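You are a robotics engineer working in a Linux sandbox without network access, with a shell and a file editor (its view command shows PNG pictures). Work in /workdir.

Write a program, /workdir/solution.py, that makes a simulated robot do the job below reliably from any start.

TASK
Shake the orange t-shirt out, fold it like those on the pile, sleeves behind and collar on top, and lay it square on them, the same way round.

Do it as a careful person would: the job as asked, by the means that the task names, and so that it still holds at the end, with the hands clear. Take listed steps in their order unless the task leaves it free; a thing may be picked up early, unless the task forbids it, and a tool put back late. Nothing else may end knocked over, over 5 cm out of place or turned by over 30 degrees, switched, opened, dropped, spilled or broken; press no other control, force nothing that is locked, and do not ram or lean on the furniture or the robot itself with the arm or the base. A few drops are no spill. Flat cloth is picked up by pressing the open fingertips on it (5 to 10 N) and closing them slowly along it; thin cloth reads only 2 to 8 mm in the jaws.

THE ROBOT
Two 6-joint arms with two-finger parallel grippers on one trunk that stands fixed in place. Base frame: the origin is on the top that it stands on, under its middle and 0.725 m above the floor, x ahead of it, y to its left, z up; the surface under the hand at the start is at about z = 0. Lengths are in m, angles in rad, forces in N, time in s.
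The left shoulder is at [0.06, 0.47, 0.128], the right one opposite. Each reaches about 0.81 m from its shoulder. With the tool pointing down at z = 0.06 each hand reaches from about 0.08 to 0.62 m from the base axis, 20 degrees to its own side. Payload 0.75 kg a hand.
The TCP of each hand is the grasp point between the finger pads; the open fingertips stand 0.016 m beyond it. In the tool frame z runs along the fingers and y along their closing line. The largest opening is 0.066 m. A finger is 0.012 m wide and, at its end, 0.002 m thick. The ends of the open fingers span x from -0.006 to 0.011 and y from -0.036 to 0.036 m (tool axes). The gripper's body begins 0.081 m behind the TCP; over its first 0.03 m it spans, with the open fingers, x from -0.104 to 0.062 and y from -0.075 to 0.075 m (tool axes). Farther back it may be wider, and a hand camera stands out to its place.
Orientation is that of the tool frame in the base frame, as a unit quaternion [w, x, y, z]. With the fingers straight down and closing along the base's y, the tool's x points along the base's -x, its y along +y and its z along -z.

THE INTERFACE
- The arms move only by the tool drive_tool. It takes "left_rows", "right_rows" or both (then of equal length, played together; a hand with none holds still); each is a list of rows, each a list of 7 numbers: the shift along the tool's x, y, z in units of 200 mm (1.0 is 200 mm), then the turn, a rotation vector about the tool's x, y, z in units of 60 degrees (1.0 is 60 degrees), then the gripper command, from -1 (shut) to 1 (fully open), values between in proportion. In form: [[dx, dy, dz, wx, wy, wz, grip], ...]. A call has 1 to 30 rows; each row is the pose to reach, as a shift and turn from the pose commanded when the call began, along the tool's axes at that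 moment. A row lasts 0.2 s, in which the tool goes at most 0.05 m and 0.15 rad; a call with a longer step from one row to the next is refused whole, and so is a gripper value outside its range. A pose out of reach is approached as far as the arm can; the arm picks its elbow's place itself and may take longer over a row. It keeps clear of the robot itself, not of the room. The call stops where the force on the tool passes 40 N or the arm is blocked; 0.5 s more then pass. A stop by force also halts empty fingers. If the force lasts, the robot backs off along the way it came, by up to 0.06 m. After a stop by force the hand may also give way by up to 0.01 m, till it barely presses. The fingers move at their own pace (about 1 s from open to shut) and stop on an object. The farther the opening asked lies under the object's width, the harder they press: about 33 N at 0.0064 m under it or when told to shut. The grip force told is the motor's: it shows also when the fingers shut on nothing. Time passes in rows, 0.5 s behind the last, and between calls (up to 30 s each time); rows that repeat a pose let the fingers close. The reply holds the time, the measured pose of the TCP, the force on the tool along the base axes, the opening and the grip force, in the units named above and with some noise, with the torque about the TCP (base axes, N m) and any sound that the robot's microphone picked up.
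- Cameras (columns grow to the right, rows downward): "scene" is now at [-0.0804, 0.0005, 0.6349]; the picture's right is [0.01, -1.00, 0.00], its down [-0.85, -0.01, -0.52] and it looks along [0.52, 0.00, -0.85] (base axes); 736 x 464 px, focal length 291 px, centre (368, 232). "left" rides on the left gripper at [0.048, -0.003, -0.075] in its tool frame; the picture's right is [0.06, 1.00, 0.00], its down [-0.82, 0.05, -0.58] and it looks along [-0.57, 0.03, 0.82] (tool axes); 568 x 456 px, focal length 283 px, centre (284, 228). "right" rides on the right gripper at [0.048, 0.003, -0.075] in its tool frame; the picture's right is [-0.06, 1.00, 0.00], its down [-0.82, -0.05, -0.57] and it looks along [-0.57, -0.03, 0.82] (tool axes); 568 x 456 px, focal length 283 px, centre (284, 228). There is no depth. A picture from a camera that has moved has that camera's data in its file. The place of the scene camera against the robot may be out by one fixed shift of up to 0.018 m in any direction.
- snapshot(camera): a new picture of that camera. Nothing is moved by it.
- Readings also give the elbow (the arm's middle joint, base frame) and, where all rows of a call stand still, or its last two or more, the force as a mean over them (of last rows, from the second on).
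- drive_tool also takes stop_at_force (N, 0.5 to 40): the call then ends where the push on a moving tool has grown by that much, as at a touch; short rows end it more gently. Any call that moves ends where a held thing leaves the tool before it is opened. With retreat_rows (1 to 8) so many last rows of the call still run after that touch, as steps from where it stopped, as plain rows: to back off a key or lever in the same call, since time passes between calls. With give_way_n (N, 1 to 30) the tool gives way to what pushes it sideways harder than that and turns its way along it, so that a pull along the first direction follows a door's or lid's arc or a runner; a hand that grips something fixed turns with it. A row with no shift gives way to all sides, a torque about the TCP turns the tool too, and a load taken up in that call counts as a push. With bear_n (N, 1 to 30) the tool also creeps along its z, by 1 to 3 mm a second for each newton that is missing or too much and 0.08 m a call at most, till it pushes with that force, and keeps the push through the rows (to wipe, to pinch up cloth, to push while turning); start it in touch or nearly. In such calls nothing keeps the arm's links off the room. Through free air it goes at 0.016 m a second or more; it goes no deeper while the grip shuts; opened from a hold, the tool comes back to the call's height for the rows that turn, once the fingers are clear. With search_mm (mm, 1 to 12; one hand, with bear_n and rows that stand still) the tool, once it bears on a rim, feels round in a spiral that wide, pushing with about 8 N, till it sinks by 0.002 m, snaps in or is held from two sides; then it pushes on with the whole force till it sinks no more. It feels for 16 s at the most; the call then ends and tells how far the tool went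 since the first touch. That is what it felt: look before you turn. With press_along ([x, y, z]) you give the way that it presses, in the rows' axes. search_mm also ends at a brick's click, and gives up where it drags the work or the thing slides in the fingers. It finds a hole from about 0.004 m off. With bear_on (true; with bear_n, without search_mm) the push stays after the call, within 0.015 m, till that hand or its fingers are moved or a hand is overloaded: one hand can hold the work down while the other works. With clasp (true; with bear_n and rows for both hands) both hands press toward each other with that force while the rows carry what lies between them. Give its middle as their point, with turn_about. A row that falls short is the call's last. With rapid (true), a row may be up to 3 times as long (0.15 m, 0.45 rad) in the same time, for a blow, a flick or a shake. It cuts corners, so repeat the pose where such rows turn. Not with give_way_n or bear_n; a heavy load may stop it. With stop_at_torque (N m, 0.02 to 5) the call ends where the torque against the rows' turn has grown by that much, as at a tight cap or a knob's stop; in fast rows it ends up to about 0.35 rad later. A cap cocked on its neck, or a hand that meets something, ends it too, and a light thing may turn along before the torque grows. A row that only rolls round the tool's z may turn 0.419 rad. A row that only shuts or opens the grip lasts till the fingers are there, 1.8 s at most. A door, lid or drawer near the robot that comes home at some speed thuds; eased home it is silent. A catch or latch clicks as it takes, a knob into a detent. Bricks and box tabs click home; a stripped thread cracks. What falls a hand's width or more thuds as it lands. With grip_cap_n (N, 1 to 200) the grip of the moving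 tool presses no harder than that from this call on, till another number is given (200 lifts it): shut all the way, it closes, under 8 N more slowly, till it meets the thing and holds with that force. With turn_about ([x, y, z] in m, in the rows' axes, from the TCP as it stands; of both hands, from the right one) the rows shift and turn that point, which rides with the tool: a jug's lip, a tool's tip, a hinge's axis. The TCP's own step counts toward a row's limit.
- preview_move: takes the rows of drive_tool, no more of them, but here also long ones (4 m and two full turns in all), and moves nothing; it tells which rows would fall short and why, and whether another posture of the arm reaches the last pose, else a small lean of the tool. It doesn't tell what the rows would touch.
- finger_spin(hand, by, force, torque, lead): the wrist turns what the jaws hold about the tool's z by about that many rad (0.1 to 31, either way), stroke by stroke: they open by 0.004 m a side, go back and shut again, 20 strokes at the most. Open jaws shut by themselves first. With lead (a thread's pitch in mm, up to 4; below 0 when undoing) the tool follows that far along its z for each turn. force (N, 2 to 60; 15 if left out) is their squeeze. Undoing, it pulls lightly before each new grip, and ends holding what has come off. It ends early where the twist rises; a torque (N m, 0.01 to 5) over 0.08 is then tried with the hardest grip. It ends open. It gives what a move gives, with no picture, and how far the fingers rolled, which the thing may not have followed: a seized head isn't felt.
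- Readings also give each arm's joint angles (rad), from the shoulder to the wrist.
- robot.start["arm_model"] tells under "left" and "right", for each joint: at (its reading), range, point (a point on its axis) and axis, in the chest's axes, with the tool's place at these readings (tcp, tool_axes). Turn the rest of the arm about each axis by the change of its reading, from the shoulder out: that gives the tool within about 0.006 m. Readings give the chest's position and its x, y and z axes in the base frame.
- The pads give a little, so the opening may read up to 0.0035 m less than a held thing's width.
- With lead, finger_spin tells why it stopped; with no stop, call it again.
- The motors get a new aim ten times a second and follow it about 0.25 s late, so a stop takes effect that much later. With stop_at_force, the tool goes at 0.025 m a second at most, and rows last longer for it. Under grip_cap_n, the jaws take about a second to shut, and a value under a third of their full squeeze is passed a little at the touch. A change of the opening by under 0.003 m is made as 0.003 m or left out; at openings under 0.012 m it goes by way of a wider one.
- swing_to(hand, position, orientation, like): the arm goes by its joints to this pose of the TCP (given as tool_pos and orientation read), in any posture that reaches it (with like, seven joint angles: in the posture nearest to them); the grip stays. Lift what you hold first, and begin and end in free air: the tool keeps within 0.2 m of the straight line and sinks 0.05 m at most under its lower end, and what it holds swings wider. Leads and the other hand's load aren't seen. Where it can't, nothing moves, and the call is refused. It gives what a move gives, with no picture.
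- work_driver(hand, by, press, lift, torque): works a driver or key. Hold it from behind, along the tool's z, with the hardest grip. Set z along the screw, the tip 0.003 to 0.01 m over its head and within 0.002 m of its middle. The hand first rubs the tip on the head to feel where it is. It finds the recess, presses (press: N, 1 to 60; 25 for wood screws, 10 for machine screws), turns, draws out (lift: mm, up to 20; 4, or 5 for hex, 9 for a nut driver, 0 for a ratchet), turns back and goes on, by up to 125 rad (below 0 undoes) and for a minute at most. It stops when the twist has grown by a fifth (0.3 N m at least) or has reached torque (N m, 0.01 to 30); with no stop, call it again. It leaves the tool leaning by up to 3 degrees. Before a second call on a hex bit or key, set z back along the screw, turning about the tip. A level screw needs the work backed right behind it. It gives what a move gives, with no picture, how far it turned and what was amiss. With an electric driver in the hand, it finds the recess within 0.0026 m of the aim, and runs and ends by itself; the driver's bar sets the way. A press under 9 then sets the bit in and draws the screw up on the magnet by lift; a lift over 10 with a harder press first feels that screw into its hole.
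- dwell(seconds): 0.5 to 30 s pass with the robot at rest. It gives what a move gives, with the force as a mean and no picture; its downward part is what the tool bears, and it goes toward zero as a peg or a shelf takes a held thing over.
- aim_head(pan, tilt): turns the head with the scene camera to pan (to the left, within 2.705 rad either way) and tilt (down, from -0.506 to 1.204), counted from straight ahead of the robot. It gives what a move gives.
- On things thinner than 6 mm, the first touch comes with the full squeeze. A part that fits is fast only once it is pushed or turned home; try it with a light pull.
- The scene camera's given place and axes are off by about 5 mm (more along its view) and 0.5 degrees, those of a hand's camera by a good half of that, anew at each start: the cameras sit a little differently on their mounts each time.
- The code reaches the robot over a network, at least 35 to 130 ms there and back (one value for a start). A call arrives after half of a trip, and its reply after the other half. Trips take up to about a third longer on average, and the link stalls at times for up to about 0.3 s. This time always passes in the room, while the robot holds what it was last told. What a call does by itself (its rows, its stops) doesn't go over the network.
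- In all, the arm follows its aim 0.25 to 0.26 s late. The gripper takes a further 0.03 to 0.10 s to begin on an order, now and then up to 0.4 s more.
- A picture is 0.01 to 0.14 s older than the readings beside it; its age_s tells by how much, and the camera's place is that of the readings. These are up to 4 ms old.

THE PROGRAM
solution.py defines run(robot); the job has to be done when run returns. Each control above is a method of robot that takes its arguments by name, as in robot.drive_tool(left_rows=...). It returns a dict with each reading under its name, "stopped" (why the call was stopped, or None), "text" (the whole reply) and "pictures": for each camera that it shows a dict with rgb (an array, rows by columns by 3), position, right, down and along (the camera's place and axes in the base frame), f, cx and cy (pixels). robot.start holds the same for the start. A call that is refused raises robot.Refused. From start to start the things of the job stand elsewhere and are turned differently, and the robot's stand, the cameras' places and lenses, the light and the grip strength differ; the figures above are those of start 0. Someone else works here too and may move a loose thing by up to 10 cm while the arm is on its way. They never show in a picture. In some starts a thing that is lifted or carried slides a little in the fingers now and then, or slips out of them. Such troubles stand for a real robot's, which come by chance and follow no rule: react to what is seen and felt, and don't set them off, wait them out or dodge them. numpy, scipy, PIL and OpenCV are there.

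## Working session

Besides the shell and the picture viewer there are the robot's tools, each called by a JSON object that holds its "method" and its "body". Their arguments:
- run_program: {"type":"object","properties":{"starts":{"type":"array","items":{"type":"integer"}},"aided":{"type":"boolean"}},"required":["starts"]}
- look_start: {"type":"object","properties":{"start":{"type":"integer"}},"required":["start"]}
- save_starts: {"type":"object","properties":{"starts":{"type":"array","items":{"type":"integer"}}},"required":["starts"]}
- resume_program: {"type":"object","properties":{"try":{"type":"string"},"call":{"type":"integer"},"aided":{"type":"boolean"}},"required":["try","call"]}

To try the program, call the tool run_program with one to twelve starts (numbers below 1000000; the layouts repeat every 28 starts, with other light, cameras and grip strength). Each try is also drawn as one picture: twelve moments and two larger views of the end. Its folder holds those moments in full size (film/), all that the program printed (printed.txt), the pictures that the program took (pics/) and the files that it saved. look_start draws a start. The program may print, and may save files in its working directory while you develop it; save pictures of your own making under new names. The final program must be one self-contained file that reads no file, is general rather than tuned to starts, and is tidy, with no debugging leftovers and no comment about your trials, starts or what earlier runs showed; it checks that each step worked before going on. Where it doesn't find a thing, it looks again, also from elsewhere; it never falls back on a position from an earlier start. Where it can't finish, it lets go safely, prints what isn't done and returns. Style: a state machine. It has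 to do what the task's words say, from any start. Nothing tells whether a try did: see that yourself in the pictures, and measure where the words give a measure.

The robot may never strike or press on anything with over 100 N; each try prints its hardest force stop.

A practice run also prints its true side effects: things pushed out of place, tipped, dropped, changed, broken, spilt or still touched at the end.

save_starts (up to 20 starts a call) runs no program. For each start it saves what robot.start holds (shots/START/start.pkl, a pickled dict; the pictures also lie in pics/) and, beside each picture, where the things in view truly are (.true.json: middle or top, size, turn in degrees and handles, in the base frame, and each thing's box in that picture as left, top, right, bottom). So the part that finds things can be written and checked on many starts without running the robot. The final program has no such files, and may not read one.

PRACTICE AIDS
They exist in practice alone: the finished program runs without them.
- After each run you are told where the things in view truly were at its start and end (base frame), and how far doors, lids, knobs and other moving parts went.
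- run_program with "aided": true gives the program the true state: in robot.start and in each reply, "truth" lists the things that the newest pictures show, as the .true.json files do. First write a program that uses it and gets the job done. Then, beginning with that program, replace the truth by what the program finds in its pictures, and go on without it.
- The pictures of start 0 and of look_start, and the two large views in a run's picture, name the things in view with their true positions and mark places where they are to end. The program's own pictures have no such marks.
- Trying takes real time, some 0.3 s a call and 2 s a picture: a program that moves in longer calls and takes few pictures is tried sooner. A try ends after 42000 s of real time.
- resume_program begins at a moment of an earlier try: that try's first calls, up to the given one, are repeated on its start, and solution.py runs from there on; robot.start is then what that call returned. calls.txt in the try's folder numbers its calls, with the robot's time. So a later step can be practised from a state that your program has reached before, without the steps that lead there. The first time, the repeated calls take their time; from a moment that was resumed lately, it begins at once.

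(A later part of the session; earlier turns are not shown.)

```bash
cd /workdir/dev; cat see.py fitting.py harness.py variants.py; cat dry.py
```

```text
class Frame(namedtuple('Frame', 'origin yaw')):
    """Axes on the table: s runs along yaw, t to the right of it."""

    def axes(self):
        return np.array([direction(self.yaw - math.pi / 2), direction(self.yaw)])

    def xy(self, *ts):
        return self.origin + np.asarray(ts[0] if len(ts) == 1 else ts, float) @ self.axes()

    def local(self, xy):
        return (np.asarray(xy)[..., :2] - self.origin) @ self.axes().T


def along_line(corners, step):
    """Points and left-hand normals along a polygonal line."""
    points, normals = [], []
    for a, b in zip(np.asarray(corners, float), np.asarray(corners, float)[1:]):
        n = max(1, round(np.linalg.norm(b - a) / step))
        points += [a + (b - a) * (i + 0.5) / n for i in range(n)]
        normals += [unit([a[1] - b[1], b[0] - a[0]])] * n
    return np.array(points), np.array(normals)


FOOT_EDGE = np.array([(0.168, 0.48), (0.168, 0.441), (0.103, 0.376), (0.016, 0.376), (-0.028, 0.422)])
POST_EDGE = [np.array([0.004, 0.0]) + 0.0545 * direction(a) for a in np.radians(np.arange(130, -131, -10))]


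def camera_error(picture):
    """The shift of the scene camera that puts the robot's own feet and post where they belong."""
    lines = [along_line(line, 0.008) for line in (FOOT_EDGE, FOOT_EDGE[::-1] * [1, -1], POST_EDGE)]
    points, normals = (np.vstack(part) for part in zip(*lines))
    shade = np.log(cv2.GaussianBlur(picture['rgb'].astype(np.float32).mean(2), (0, 0), 0.6) + 10)
    best = np.zeros(3)
    for span, step in ((0.027, 0.003), (0.004, 0.001)):
        steps = np.arange(-span, span + 1e-6, step)
        shifts = best + np.stack(np.meshgrid(steps, steps, steps), -1).reshape(-1, 3)
        outer, inner = (sample(shade, picture, np.pad(points + k * normals, ((0, 0), (0, 1))) - shifts[:, None])
                        for k in (0.003, -0.003))
        score = np.tanh((outer - inner) / 0.6).mean(1) - 40 * shifts[:, 2] ** 2
        best = shifts[np.argmax(score)]
    return best


PILE_HEIGHT = 0.042
Pile = namedtuple('Pile', 'frame width length')


def find_pile(view):
    """The top shirt of the pile, its frame pointing away from the collar; None if it is not seen whole."""
    mask = (sample(view.teal, view.picture, map_points(0.9 * PILE_HEIGHT)) > 0.09).astype(np.uint8)
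    mask = cv2.morphologyEx(mask, cv2.MORPH_OPEN, np.ones((5, 5), np.uint8))
    for contour in cv2.findContours(mask, cv2.RETR_EXTERNAL, cv2.CHAIN_APPROX_NONE)[0]:
        if not 0.03 < cv2.contourArea(contour) * MAP_STEP ** 2 < 0.06:
            continue
        edge = cell_to_xy(contour[:, 0, 1], contour[:, 0, 0])

        def box(yaw):
            return np.percentile(Frame(np.zeros(2), yaw).local(edge), [5, 95], axis=0)

        yaw = min(np.radians(np.arange(0, 90, 0.5)), key=lambda a: np.prod(np.diff(box(a), axis=0)))
        if np.diff(np.diff(box(yaw), axis=0)[0]) < 0:
            yaw += math.pi / 2
        low, high = box(yaw)
        frame = Frame(Frame(np.zeros(2), yaw).xy((low + high) / 2), yaw)
        t, s = frame.local(edge).T
        middle = abs(t) < 0.02
        if abs(high[0] - low[0] - 0.192) > 0.02 or abs(high[1] - low[1] - 0.218) > 0.02:
            continue
        if s[middle & (s > 0)].mean() < -s[middle & (s < 0)].mean():
            frame = Frame(frame.origin, wrap(yaw + math.pi))
        return Pile(frame, *(high - low))
    return None


# Stretches of the flat shirt's outline, as (t, s): t across it, s toward the collar, which ends at s = 0.
NECK_LINE = [(-0.066, -0.012), (-0.053, 0.0), (-0.03, -0.01), (0.0, -0.0135), (0.03, -0.01), (0.053, 0.0), (0.066, -0.012)]
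SHOULDER_LINE = NECK_LINE + [(0.147, -0.057), (0.17, -0.072)]
CORNER_LINE = [(0.155, -0.32), (0.153, -0.424), (-0.02, -0.424)]

Match = namedtuple('Match', 'frame quality')
Band = namedtuple('Band', 'frame widths length ragged')
Packet = namedtuple('Packet', 'left right near far neck front_up')


class Silhouette:
    """The shirt's shape on the table, seen from above."""

    def __init__(self, view, heights=(0.004,)):
        self.mask = binary_fill_holes(view.cloth_mask(heights)).astype(np.uint8)
        inner, outer = (cv2.distanceTransform(m, cv2.DIST_L2, 5) for m in (self.mask, 1 - self.mask))
        self.field = cv2.GaussianBlur(np.where(self.mask, inner - 0.5, 0.5 - outer) * MAP_STEP, (0, 0), 0.8)
        self.points = cell_to_xy(*np.nonzero(self.mask))

    def depth(self, xy):
        """How far inside the cloth these points lie; negative outside."""
        cells = (np.asarray(xy, float) - (MAP_X[0], MAP_Y[0])) / MAP_STEP
        return map_coordinates(self.field, cells.reshape(-1, 2).T, order=1, mode='nearest').reshape(cells.shape[:-1])

    def edge(self, start, way):
        """The last point of cloth on a ray."""
        ray = np.asarray(start) + np.arange(0, 0.5, 0.001)[:, None] * unit(way)
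        inside = np.nonzero(self.depth(ray) > 0)[0]
        if not len(inside):
            raise Trouble('the cloth is not where its outline says')
        return ray[inside[-1]]

    def band(self, guess, half):
        """The cloth as a straight band, measured from half before to half behind the origin of a rough frame."""
        stations = np.linspace(-half, half, 9)
        sides = np.array([[guess.local(self.edge(guess.xy(0, s), k * guess.axes()[0]))[0] for k in (-1, 1)]
                          for s in stations])
        slope, offset = np.polyfit(stations, sides.mean(1), 1)
        frame = Frame(guess.xy(offset, 0), guess.yaw - slope)
        widths = np.diff(sides)[:, 0]
        t, s = frame.local(self.points).T
        low, high = np.percentile(s, [0.3, 99.7])
        return Band(Frame(frame.xy(0, (low + high) / 2), frame.yaw), widths, high - low, abs(t).max() - np.median(widths) / 2)

    def match(self, line, yaw, spread, near=None, within=0.06):
        """The best place for a clockwise stretch of outline whose middle lies near a point, if one is given."""
        points, normals = along_line(line, 0.006)
        middle = points.mean(0)
        coarse = cv2.GaussianBlur(self.mask.astype(np.float32), (0, 0), 1.5)[::2, ::2]
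        cells = cell_to_xy(*(2 * np.indices(coarse.shape)))
        allowed = np.ones(coarse.shape) if near is None else np.linalg.norm(cells - near, axis=-1) < within
        size = int(np.linalg.norm(points - middle, axis=1).max() / (2 * MAP_STEP)) + 5
        best = (-1.0, None, None)
        for angle in yaw + np.linspace(-spread, spread, 2 * int(spread / 0.06) + 1):
            kernel = np.zeros((2 * size + 1, 2 * size + 1), np.float32)
            for offset in (-0.009, -0.004, 0.004, 0.009):
                spots = Frame(np.zeros(2), angle).xy(points - middle + offset * normals) / (2 * MAP_STEP)
                np.add.at(kernel, tuple(np.round(spots).astype(int).T + size), -np.sign(offset))
            score = cv2.filter2D(coarse, -1, kernel, borderType=cv2.BORDER_CONSTANT) * allowed
            k = np.unravel_index(np.argmax(score), score.shape)
            if score[k] > best[0]:
                best = (score[k], cells[k], angle)

        def misfit(q):
            return self.depth(Frame(q[:2], q[2]).xy(points - middle))

        q = least_squares(misfit, [*best[1], best[2]], loss='cauchy', f_scale=0.003, x_scale=[1, 1, 8],
                          diff_step=None, max_nfev=25).x
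        frame = Frame(Frame(q[:2], q[2]).xy(-middle), q[2])
        inner, outer = (self.depth(frame.xy(points + k * normals)) for k in (-0.006, 0.006))
        return Match(frame, float(np.mean((inner > 0) & (outer < 0))))


def hand_error(picture, tips, shape):
    """How far the fingertips truly lie from where they are read, by the cloth's outline in the hand's camera."""
    r, g, b = cv2.split(cv2.GaussianBlur(picture['rgb'].astype(np.float32), (0, 0), 1.2))
    cloth = cv2.morphologyEx(((r - g) / (r + g + b + 20) > 0.15).astype(np.uint8), cv2.MORPH_OPEN, np.ones((5, 5)))
    table = (g > 0.5 * np.percentile(g, 97)) & (cloth == 0)
    outline = cloth - cv2.erode(cloth, np.ones((3, 3)))
    v, u = np.nonzero(outline * cv2.dilate(table.astype(np.uint8), np.ones((9, 9))))
    rays = picture['along'] + (np.outer(u + 0.5 - picture['cx'], picture['right'])
                               + np.outer(v + 0.5 - picture['cy'], picture['down'])) / picture['f']

    def hits(q):
        turn = Rotation.from_rotvec(q[3:])
        eye, ways = tips + q[:3] + turn.apply(picture['position'] - tips), turn.apply(rays)
        return eye[:2] + ways[:, :2] * (0.004 - eye[2]) / np.minimum(ways[:, 2:], -0.01)

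    if len(rays) > 100:
        rays = rays[(np.linalg.norm(hits(np.zeros(6)) - tips[:2], axis=1) < 0.16) & (abs(shape.depth(hits(np.zeros(6)))) < 0.03)]
    if len(rays) < 100:
        return np.zeros(2)
    likely = np.array([0.012, 0.012, 0.006, 0.06, 0.06, 0.06])
    q = np.zeros(6)
    for blur in (0.008, 0.002):
        q = least_squares(lambda q: np.append(np.arcsinh(shape.depth(hits(q)) / blur) * math.sqrt(40 / len(rays)), q / likely),
                          q, x_scale=likely, max_nfev=30).x
    fitting = np.mean(abs(shape.depth(hits(q))) < 0.003)
    log('SIGHT', 1e3 * q[:3], np.degrees(q[3:]), len(rays), fitting)  #dev
    return q[:2] * (fitting > 0.6 and np.linalg.norm(q[:2]) < 0.03)

import pickle as _pk, time as _t
_LOG=open('log.txt','w'); V={}; CUR={'state':'','tag':None,'k':0}
def log(*a):
    if a[0]=='STATE': CUR.update(state=a[1],k=0)
    if a[0]=='TAG': CUR['tag']=a[1]; return
    print(*[np.round(x,3) if isinstance(x,(np.ndarray,float,np.floating)) else x for x in a],file=_LOG); _LOG.flush()
class Spy:
    def __init__(s,robot):
        s.r=robot; s.start=robot.start; s.Refused=robot.Refused; s.n=0; s.rec=[]; s.truth=robot.start.get('truth'); s.arms=None; s.t0=_t.time()
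    def shirt(s):
        T=[x for x in (s.truth or []) if 'orange' in x['name']]
        return T[0] if T else None
    def __getattr__(s,name):
        def f(**kw):
            if name=='snapshot':
                tag=CUR['tag']; CUR['tag']=None
                if not tag: tag=CUR['state']+(str(CUR['k']) if CUR['k'] else ''); CUR['k']+=1
                CUR['last']=tag; log('LOOK',tag)
            cmd={h:(q.p.copy(),q.rotation().as_quat()) for h,q in s.arms.pose.items()} if s.arms else None
            rep=getattr(s.r,name)(**kw); s.n+=1
            if rep.get('truth'): s.truth=rep['truth']
            s.rec.append((name,kw,cmd,{k:v for k,v in rep.items() if k not in('pictures','text')}))
            if name=='snapshot':
                _pk.dump(s.rec,open('rec.pkl','wb')); T=s.shirt()
                log(f'  #{s.n} snap',kw['camera'],*([T['own_corners'],T['neck'],T['lies_open']] if T else []))
            elif name=='drive_tool':
                hs=[h for h in HANDS if h+'_rows' in kw]
                log(f'  #{s.n} t={rep["clock"]} ({_t.time()-s.t0:.0f}s) n={len(kw[hs[0]+"_rows"])}',*[k for k in kw if 'rows' not in k and k!='press_along'],*[f'| {h[0]} {np.round(rep[h+"_tool_pos"],3).tolist()} F{rep[h+"_force"]} w{rep[h+"_width"]}' for h in hs],rep['stopped'] or '')
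            return rep
        return f
def dev_start(robot):
    V.clear(); V.update(variant(start_id(robot))); log('VARIANT',V)
    return Spy(robot)

def variant(s):
    return dict(limit=170, twist=[(65,120),(110,50)][s%2], inset=[0.036,0.04][s//2%2], taut=[0.009,0.014][(s+s//4)%2])
import os; os.chdir('/tmp')
import sys; sys.path.insert(0,'/workdir/dev')
from fake import *
src=open(os.environ.get('SRC','/workdir/solution.py')).read()
exec(src)
def mirrored(line): return [(-t, s) for t, s in line[::-1]]
def poly(pts,hole=None):
    m=np.zeros(map_points(0).shape[:2],np.uint8)
    for p,c in((pts,1),(hole,0)):
        if p is not None: cv2.fillPoly(m,[((np.array(p)-(MAP_X[0],MAP_Y[0]))/MAP_STEP)[:,::-1].round().astype(np.int32)],c)
    return m
NECK,COLLAR,SEAM,CUFF,CUFF_END,ARMPIT,HEM=(0,-.014),(.053,0),(.147,-.057),(.258,-.123),(.202,-.19),(.158,-.179),(.153,-.424)
half=[NECK,(0.03,-0.01),COLLAR,(.066,-.012),SEAM,CUFF,CUFF_END,ARMPIT,HEM]; full=np.array(half+mirrored(half)); kite=np.array([(0,-.11),(.02,-.13),(0,-.17),(-.02,-.13)])
strip=[NECK,(0.03,-0.01),COLLAR,(0.093,-0.026),(0.093,-0.424)]; strip=np.array(strip+mirrored(strip))
packet=[NECK,(0.03,-0.01),COLLAR,(0.093,-0.026),(0.093,-0.226)]; packet=np.array(packet+mirrored(packet))
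def box(x,y,r=0.012): return poly([(x-r,y-r),(x+r,y-r),(x+r,y+r),(x-r,y+r)])
def shirt(anchor,xy,yaw,front=True):
    F=Frame(np.zeros(2),R(yaw)); F=Frame(np.array(xy)-F.xy(anchor),R(yaw)); return poly(F.xy(full),F.xy(kite) if front else None)
FAIL=os.environ.get('FAIL','').split(',')
_log=log; _init=Job.__init__
hand_error=lambda *a: np.array([0.004,-0.003])
for sid in map(int,sys.argv[1:]):
    print('=====',sid); cnt={}; JOB=[None]
    Ls=iter([0.39,0.55]*35); View.hanging_length=lambda s,p: next(Ls)
    def mask(s,z=0):
        t=CUR['last']; cnt[t]=cnt.get(t,0)+1; A=JOB[0].arms
        if t in FAIL and cnt[t]<=int(os.environ.get('TIMES',1)): return box(.3,.1,.06) if not t.startswith('insp') else box(.45,-.09,.09)
        if t.startswith('find_tips'): return box(.17,.12) if A.pose['left'].p[1]<.33 and A.opening['left']==0 and (t=='find_tips1')==(JOB[0].holder=='left') else box(.17,-.06)
        if t=='spread':
            H=np.array([(.1,.3),(.3,.3),(.3,.08),(.24,-.03),(.1,-.13)])
            return poly(H*[1,-1]+[0,.17] if os.environ.get('COLLAR') and cnt[t]==1 else H)
        if t=='take_collar': return poly([(.1,.3),(.24,.2),(.3,.08),(.3,-.13),(.1,-.13)])
        if t=='take_sleeve': return box(.28,.28)
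        if t=='take_hem': return shirt(HEM,(.3,.3),202)
        if t.startswith(('lay_by_diagonal','take_shoulder')): return shirt((.093,-.044),(.19,0),200)
        if t.startswith('take_strip') or t.startswith('fold_sides'): F=Frame(STRIP.xy(0,-.215),STRIP.yaw+math.pi); return poly(F.xy(strip*(float(os.environ.get('W',.9)),1.02)),F.xy(kite))
        if t.startswith(('drape','release','inspect')):
            P=JOB[0].pile.frame; F=Frame(P.xy(0.03*bool(os.environ.get('OFF'))*(cnt[t]==1)*(t=='drape1'),-.114),P.yaw+math.pi); return poly(F.xy(packet),F.xy(kite))
        if t.startswith('pick_up') and cnt.get('inspect'): P=JOB[0].pile.frame; return box(*P.origin,.09)
        return box(.15,.13,.08)
    View.cloth_mask=mask
    View.shows_print=lambda s,*a: not(os.environ.get('BACK') and CUR['last'].startswith('take_shoulder')); View.creases=lambda s,*a: 0.0
    f=Fake(sid); pic=__import__('util').loadpic(f'/workdir/runs/009_start{sid%12}/pics/002_scene.png'); f.pics=lambda c: pic
    Spy.shirt=lambda s: None
    def init(s,r): _init(s,r); JOB[0]=s; V['limit']=float(os.environ.get('LIMIT',V.get('limit',1e9)))
    Job.__init__=init
    def log(*a):
        _log(*a)
        if a[0]=='STATE' and os.environ.get('V'): print('      ',a[1],round(f.clock))
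        if a[0] in('TROUBLE','GAPS') or a[0] in('SHOULDER','HEM','STRIP','PACKET','SPREAD','FINAL','HELD','YOKE') and os.environ.get('V'): print(*a)
    f.pile=find_pile(View(pic)).frame; f.wall=find_pile(View(pic)).frame.origin@[.707,-.707]+.188; run(f); print('       end',round(f.clock))
```

```bash
cd /workdir/dev; cat fr.py; cat endm.py; python3 endm.py 020; python3 div.py 020; python3 fr.py 020 last pile 0 3 10 13 22 24
```

```text
"""fr.py run tag frame [starts]: pictures rectified in the strip's or pile's frame"""
from sh import *
import math
def rect(p,c,yaw,z,box,res):
    A=np.array([[math.sin(yaw),-math.cos(yaw)],[math.cos(yaw),math.sin(yaw)]])
    P=np.stack(np.meshgrid(np.arange(*box[0],res),np.arange(*box[1],res)[::-1]),-1)@A+c; P=np.dstack([P,np.full(P.shape[:2],z)])
    d=P-p['position']; zz=d@p['along']; u=p['cx']-.5+p['f']*(d@p['right'])/zz; v=p['cy']-.5+p['f']*(d@p['down'])/zz
    im=cv2.remap(cv2.cvtColor(p['rgb'],cv2.COLOR_RGB2BGR),u.astype('f4'),v.astype('f4'),cv2.INTER_CUBIC); return np.clip(im*(215/np.percentile(im,85)),0,255).astype('u1'),A
def grid(ims,cols):
    while len(ims)%cols: ims.append(ims[0]*0)
    cv2.imwrite('/workdir/dev/o.png',np.vstack([np.hstack(ims[i:i+cols]) for i in range(0,len(ims),cols)]))
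if __name__=='__main__':
    run,tag,kind=sys.argv[1:4]; ims=[]
    S=[int(a) for a in sys.argv[4].split(',')] if len(sys.argv)>4 else sorted(int(d.split('start')[1]) for d in glob.glob(f'/workdir/runs/{run}_start*'))
    for s in S:
        L,cam=snaps(run,s)
        for t,f,T in ([L[-1]] if tag=='last' else [l for l in L if re.fullmatch(tag,l[0])]):
            p=load(f,cam); res=float(os.environ.get('RES',.001))
            if kind=='pile':
                teal=[x for l in L for x in (l[2] or []) if 'teal' in x['name']]
                c=np.array(teal[-1]['centre'][:2]) if teal else np.array(eval(re.search(r'PILE (\[.*?\])',open(f'/workdir/runs/{run}_start{s}/log.txt').read())[1].replace('[ ','[').replace('  ',' ').replace(' ',',')))
                yaw=math.radians(46); z=.056; box=((-.165,.165),(-.165,.175)); r=(.0945,.1145)
            else: c=np.array([.218,-.018]); yaw=math.radians(62); z=.008; box=((-.15,.15),(-.28,.26)); r=(.086,.22)
            im,A=rect(p,c,yaw,z,box,res); q=lambda t,s_:(int((t-box[0][0])/res),int((box[1][1]-s_)/res))
            cv2.rectangle(im,q(-r[0],r[1]),q(r[0],-r[1]),(255,255,0),1); cv2.putText(im,f'{s} {t}',(10,22),0,.6,(255,0,255),2)
            o=[x for x in (T or []) if 'orange' in x['name']]
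            if o and kind!='pile':
                l=lambda k:np.round(1000*A@(np.array(k[:2])-c)).astype(int).tolist()
                for k in o[0]['own_corners']+[o[0]['neck']]: cv2.circle(im,q(*(A@(np.array(k[:2])-c))),2,(255,255,0),-1)
                print(s,t,[l(k) for k in o[0]['own_corners']],l(o[0]['neck']),[l(k) for k in o[0]['corners']],o[0]['top_z'])
            ims.append(im)
    grid(ims,int(os.environ.get('COLS',6)))
"""endm.py run : end state in the pile's frame"""
import pickle,sys,glob,numpy as np,math
run=sys.argv[1]
for s in sorted(int(d.split('start')[1]) for d in glob.glob(f'/workdir/runs/{run}_start*')):
    try: rec=pickle.load(open(f'/workdir/runs/{run}_start{s}/rec.pkl','rb'))
    except Exception as e: print(s,e); continue
    T=[r[3]['truth'] for r in rec if r[0]=='snapshot' and r[1]['camera']=='scene' and r[3].get('truth')]
    if not T: continue
    teal=[x for t in T for x in t if 'teal' in x['name']][-1]; o=[x for x in T[-1] if 'orange' in x['name']][0]
    if len(sys.argv)>2: print(teal,o); break
    c=np.array(teal['centre'])[:2]; a=math.radians(46); A=np.array([[math.sin(a),-math.cos(a)],[math.cos(a),math.sin(a)]])
    L=lambda p:np.round(1000*np.append(A@(np.array(p[:2])-c),p[2:])).astype(int).tolist()
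    print(s,'B,A,C,D',[L(p) for p in o['own_corners']],'neck',L(o['neck']),'box',[L(p)[:2] for p in o['corners']],'top',o.get('top_z'),o['lies_open'])
0 B,A,C,D [[78, -81, 47], [-46, -65, 47], [26, -70, 50], [-16, -53, 53]] neck [26, -114, 43] box [[-70, 105], [-100, -95], [100, -111], [99, 104]] top 0.073 0.3
3 B,A,C,D [[44, -88, 54], [-78, -67, 47], [-8, -64, 51], [4, -37, 51]] neck [7, -110, 43] box [[-100, 109], [-113, -94], [103, -82], [94, 104]] top 0.074 0.32
4 B,A,C,D [[-256, 16, 2], [-230, 142, 54], [-403, -114, 2], [-72, -179, 23]] neck [-187, -169, 13] box [[-408, -104], [-258, -206], [-13, -157], [-174, 177]] top 0.096 0.56
7 B,A,C,D [[-80, -109, 64], [-213, -145, 2], [-165, -236, 5], [-66, -203, 394]] neck [-24, -179, 162] box [[-213, -145], [-163, -293], [-12, -175], [-57, -114]] top 0.405 0.17
9 B,A,C,D [[-256, 23, 2], [-185, 169, 20], [-420, -20, 1], [6, -168, 23]] neck [-249, -187, 18] box [[-435, -11], [-301, -201], [10, -177], [-181, 192]] top 0.091 0.63
10 B,A,C,D [[71, -78, 46], [-42, -73, 54], [-43, -46, 57], [0, -54, 52]] neck [15, -105, 44] box [[-86, 110], [-103, -81], [82, -112], [95, 111]] top 0.076 0.31
13 B,A,C,D [[73, -59, 46], [-43, -81, 51], [30, -34, 65], [8, -45, 46]] neck [-2, -95, 43] box [[-89, 110], [-98, -82], [101, -83], [90, 117]] top 0.084 0.29
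14 B,A,C,D [[-311, 26, 2], [-326, 47, 2], [-176, -184, 8], [-253, -179, 1]] neck [-183, -290, 2] box [[-403, 28], [-266, -311], [-129, -258], [-257, 88]] top 0.038 0.44
22 B,A,C,D [[57, -77, 52], [-46, -92, 52], [30, -43, 75], [32, -56, 55]] neck [9, -101, 44] box [[-82, 98], [-101, -80], [102, -82], [87, 105]] top 0.082 0.29
23 B,A,C,D [[-305, 78, 14], [-353, 29, 2], [-138, -211, 1], [-275, -258, 21]] neck [-187, -318, 2] box [[-385, 33], [-260, -346], [-130, -313], [-244, 109]] top 0.042 0.47
24 B,A,C,D [[44, -63, 60], [-45, -81, 55], [47, -38, 67], [-29, -50, 51]] neck [5, -94, 43] box [[-77, 107], [-91, -83], [109, -63], [95, 120]] top 0.091 0.28
27 B,A,C,D [[-216, 157, 5], [-319, -6, 5], [-22, -128, 6], [-295, -39, 1]] neck [-77, -174, 3] box [[-352, -49], [-34, -182], [-24, -122], [-207, 185]] top 0.096 0.42
020 0 pinch R-L [95.  4. -8.] neck0 16.0 div [  7.   6. -20. -17.] common [  3.  23. -16.  -6.] dz [5, 8, -13, -7] ds [-6, -5, -8, -1] taut [4, 6, 9, 4]
020 3 pinch R-L [99.  2. -8.] neck0 -2.0 div [34. 23. 23.] common [ 4. 18. -9.] dz [8, 8, -10] ds [-3, -3, -5] taut [6, 9, 9]
020 7 pinch R-L [  49. -228.  312.] neck0 33.0 div [79. 80.] common [77. 75.] dz [3, 3] ds [-411, -411] taut [133, 133]
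020 9 pinch R-L [  19. -330.  152.] neck0 -50.0 div [73. 86. 64. 86. 88. 88.] common [ -24. -130.  -28. -135. -112. -112.] dz [8, 7, 13, 7, 102, 102] ds [-368, -334, -364, -337, -451, -451] taut [29, 143, 21, 137, 89, 89]
020 10 pinch R-L [93. -0. -9.] neck0 28.0 div [-14. -21. -26.] common [ 2.  5. -2.] dz [9, 5, -9] ds [-8, -3, -3] taut [8, 12, 13]
020 13 pinch R-L [97.  1. -2.] neck0 3.0 div [-12. -24. -28.] common [10.  7.  3.] dz [11, 7, -12] ds [-5, -1, -2] taut [10, 13, 14]
020 14 pinch R-L [98.  2. -7.] neck0 -10.0 div [8.] common [6.] dz [-7] ds [2] taut [0]
020 22 pinch R-L [87.  3. -2.] neck0 22.0 div [-26. -34. -16.] common [ -2.   6. -12.] dz [10, 12, -14] ds [-5, -5, -7] taut [13, 15, 19]
020 24 pinch R-L [ 95.   3. -10.] neck0 7.0 div [-10. -13. -22.] common [16.  9. -5.] dz [12, 5, -8] ds [-4, -4, -8] taut [7, 12, 12]
```

```bash
cd /workdir/dev; RES=0.0007 COLS=3 python3 fr.py 020 inspect pile 0,3,10,13,22,24; ls ../runs/020_start0 ../runs/020_start0/pics | head -60
```

```text
../runs/020_start0:
calls.txt
film
film.png
log.txt
pics
printed.txt
rec.pkl
solution.py

../runs/020_start0/pics:
000_left.json
000_left.png
000_right.json
000_right.png
000_scene.json
000_scene.png
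002_scene.json
002_scene.png
003_scene.json
003_scene.png
010_scene.json
010_scene.png
012_scene.json
012_scene.png
020_scene.json
020_scene.png
022_scene.json
022_scene.png
029_scene.json
029_scene.png
031_scene.json
031_scene.png
033_scene.json
033_scene.png
042_scene.json
042_scene.png
044_scene.json
044_scene.png
047_left.json
047_left.png
056_scene.json
056_scene.png
059_scene.json
059_scene.png
065_scene.json
065_scene.png
068_scene.json
068_scene.png
070_scene.json
070_scene.png
073_right.json
073_right.png
083_scene.json
083_scene.png
090_scene.json
090_scene.png
097_scene.json
097_scene.png
099_scene.json
```

View /workdir/dev/o.png

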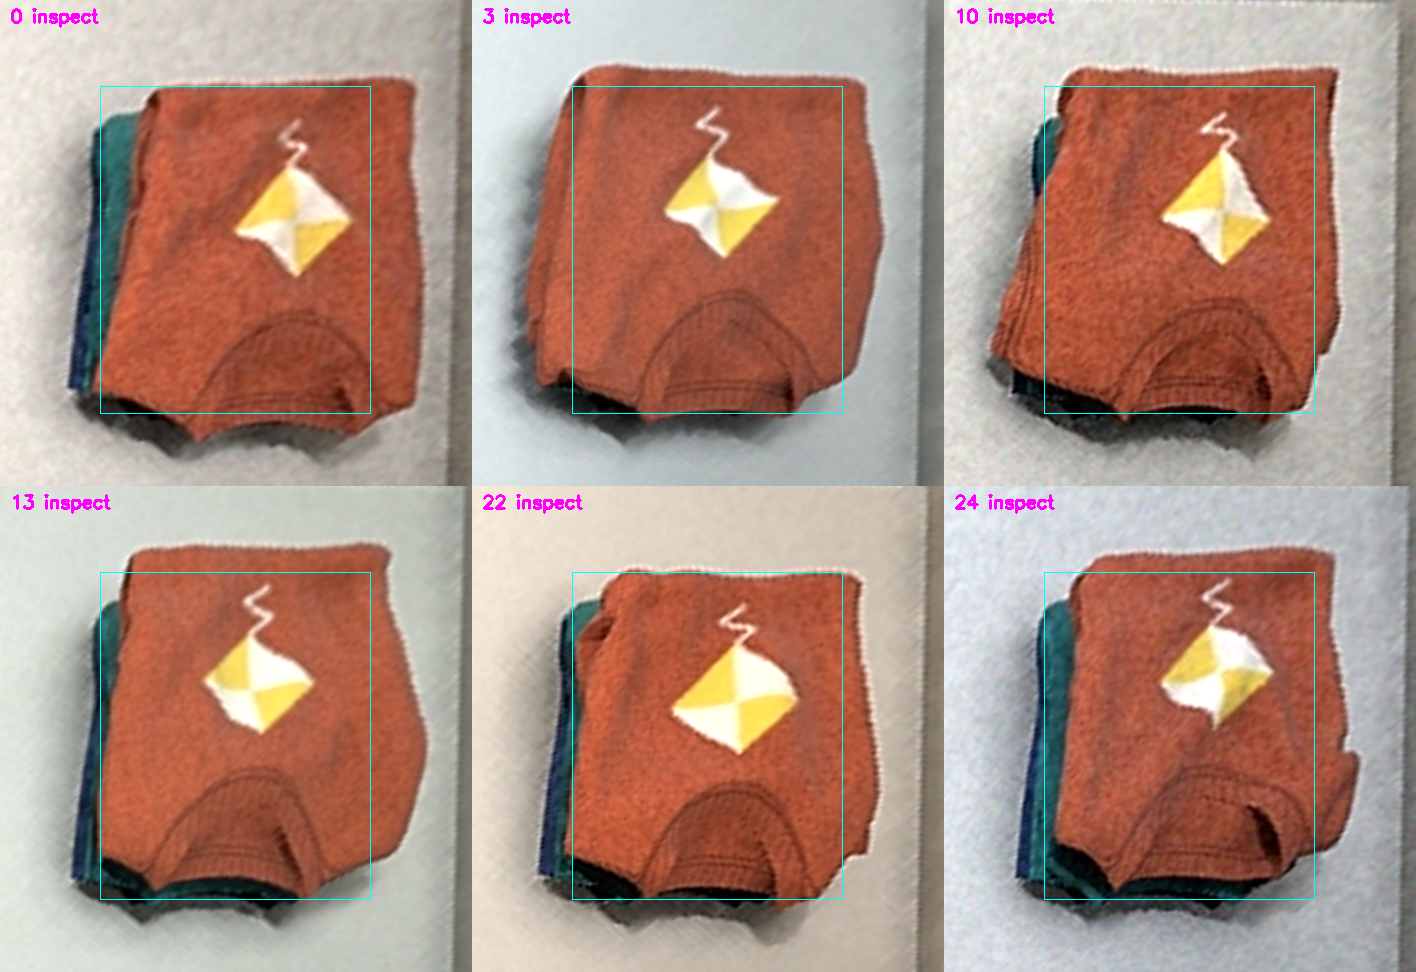

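```bash
cd /workdir/runs; for r in 019 020; do for d in ${r}_start*; do echo -n "$d "; grep -o 't=[0-9.]* ([0-9]*s)' $d/log.txt | tail -1; done; done; ls -la --time-style=full-iso 020_start*/printed.txt 020_start0/solution.py 019_start0/printed.txt; cd ../dev; RES=0.001 COLS=6 python3 fr.py 020 'take_strip' strip
```

```text
019_start0 t=158.3 (4228s)
019_start1 t=118.2 (3364s)
019_start10 t=118.7 (3272s)
019_start11 t=189.2 (4299s)
019_start2 t=173.7 (4400s)
019_start3 t=149.8 (3876s)
019_start4 t=108.7 (3052s)
019_start5 t=146.6 (4007s)
019_start6 t=134.9 (3824s)
019_start7 t=149.7 (4093s)
019_start8 t=168.9 (4356s)
019_start9 t=163.6 (4258s)
020_start0 t=192.1 (6312s)
020_start10 t=322.9 (8676s)
020_start13 t=156.4 (5069s)
020_start14 t=325.4 (8968s)
020_start22 t=146.3 (4994s)
020_start23 t=329.5 (9063s)
020_start24 t=183.0 (5937s)
020_start27 t=283.5 (8055s)
020_start3 t=316.1 (8606s)
020_start4 t=259.8 (7395s)
020_start7 t=211.6 (6655s)
020_start9 t=269.4 (8122s)
-rw-r--r-- 1 agent agent   109 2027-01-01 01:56:11.690112306 +0000 019_start0/printed.txt
-rw-r--r-- 1 agent agent   281 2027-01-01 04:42:30.063618609 +0000 020_start0/printed.txt
-rw-r--r-- 1 agent agent 52081 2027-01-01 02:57:12.798761687 +0000 020_start0/solution.py
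-rw-r--r-- 1 agent agent   205 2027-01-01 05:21:54.262398100 +0000 020_start10/printed.txt
-rw-r--r-- 1 agent agent    54 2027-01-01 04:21:47.046266259 +0000 020_start13/printed.txt
-rw-r--r-- 1 agent agent   284 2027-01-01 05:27:08.026409568 +0000 020_start14/printed.txt
-rw-r--r-- 1 agent agent    54 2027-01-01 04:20:32.290263527 +0000 020_start22/printed.txt
-rw-r--r-- 1 agent agent   284 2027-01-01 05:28:42.870413034 +0000 020_start23/printed.txt
-rw-r--r-- 1 agent agent   164 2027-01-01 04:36:35.022298714 +0000 020_start24/printed.txt
-rw-r--r-- 1 agent agent   248 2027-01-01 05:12:03.234376498 +0000 020_start27/printed.txt
-rw-r--r-- 1 agent agent   203 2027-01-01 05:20:43.834395526 +0000 020_start3/printed.txt
-rw-r--r-- 1 agent agent   242 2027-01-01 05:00:58.566352205 +0000 020_start4/printed.txt
-rw-r--r-- 1 agent agent   255 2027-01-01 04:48:39.090325178 +0000 020_start7/printed.txt
-rw-r--r-- 1 agent agent   203 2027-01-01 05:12:55.058378392 +0000 020_start9/printed.txt
0 take_strip [[32, 215], [-39, 201], [-17, -147], [-59, -109]] [3, -211] [[-90, 210], [-100, -194], [57, -226], [83, 213]] 0.026
3 take_strip [[20, 195], [-28, 187], [56, -131], [-28, -128]] [17, -226] [[-96, 194], [-70, -221], [102, -203], [74, 206]] 0.024
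4 take_strip [[50, 185], [-39, 186], [60, -138], [-49, -112]] [18, -232] [[-96, 191], [-71, -225], [69, -238], [92, 187]] 0.027
7 take_strip [[56, 209], [-25, 190], [17, -144], [-38, -119]] [14, -209] [[-93, 207], [-79, -209], [104, -196], [92, 212]] 0.027
9 take_strip [[28, 205], [-19, 195], [50, -147], [-20, -105]] [24, -216] [[-94, 203], [-84, -211], [90, -212], [82, 212]] 0.024
10 take_strip [[40, 205], [-35, 189], [-23, -151], [-51, -115]] [14, -219] [[-93, 200], [-95, -199], [66, -232], [97, 199]] 0.03
13 take_strip [[41, 201], [-29, 206], [55, -137], [-23, -101]] [7, -213] [[-88, 206], [-90, -195], [77, -216], [94, 202]] 0.026
14 take_strip [[15, 205], [-36, 212], [67, -116], [-35, -98]] [15, -209] [[-101, 215], [-64, -203], [91, -190], [76, 215]] 0.03
14 take_strip [[-15, 149], [-17, 186], [62, -127], [-8, -95]] [20, -227] [[-96, 195], [-65, -220], [83, -213], [52, 204]] 0.039
22 take_strip [[55, 193], [-41, 182], [61, -130], [14, -89]] [41, -205] [[-82, 201], [-66, -200], [68, -215], [100, 182]] 0.031
24 take_strip [[4, 190], [-41, 194], [56, -154], [-28, -128]] [14, -225] [[-92, 186], [-81, -212], [81, -213], [73, 196]] 0.034
```

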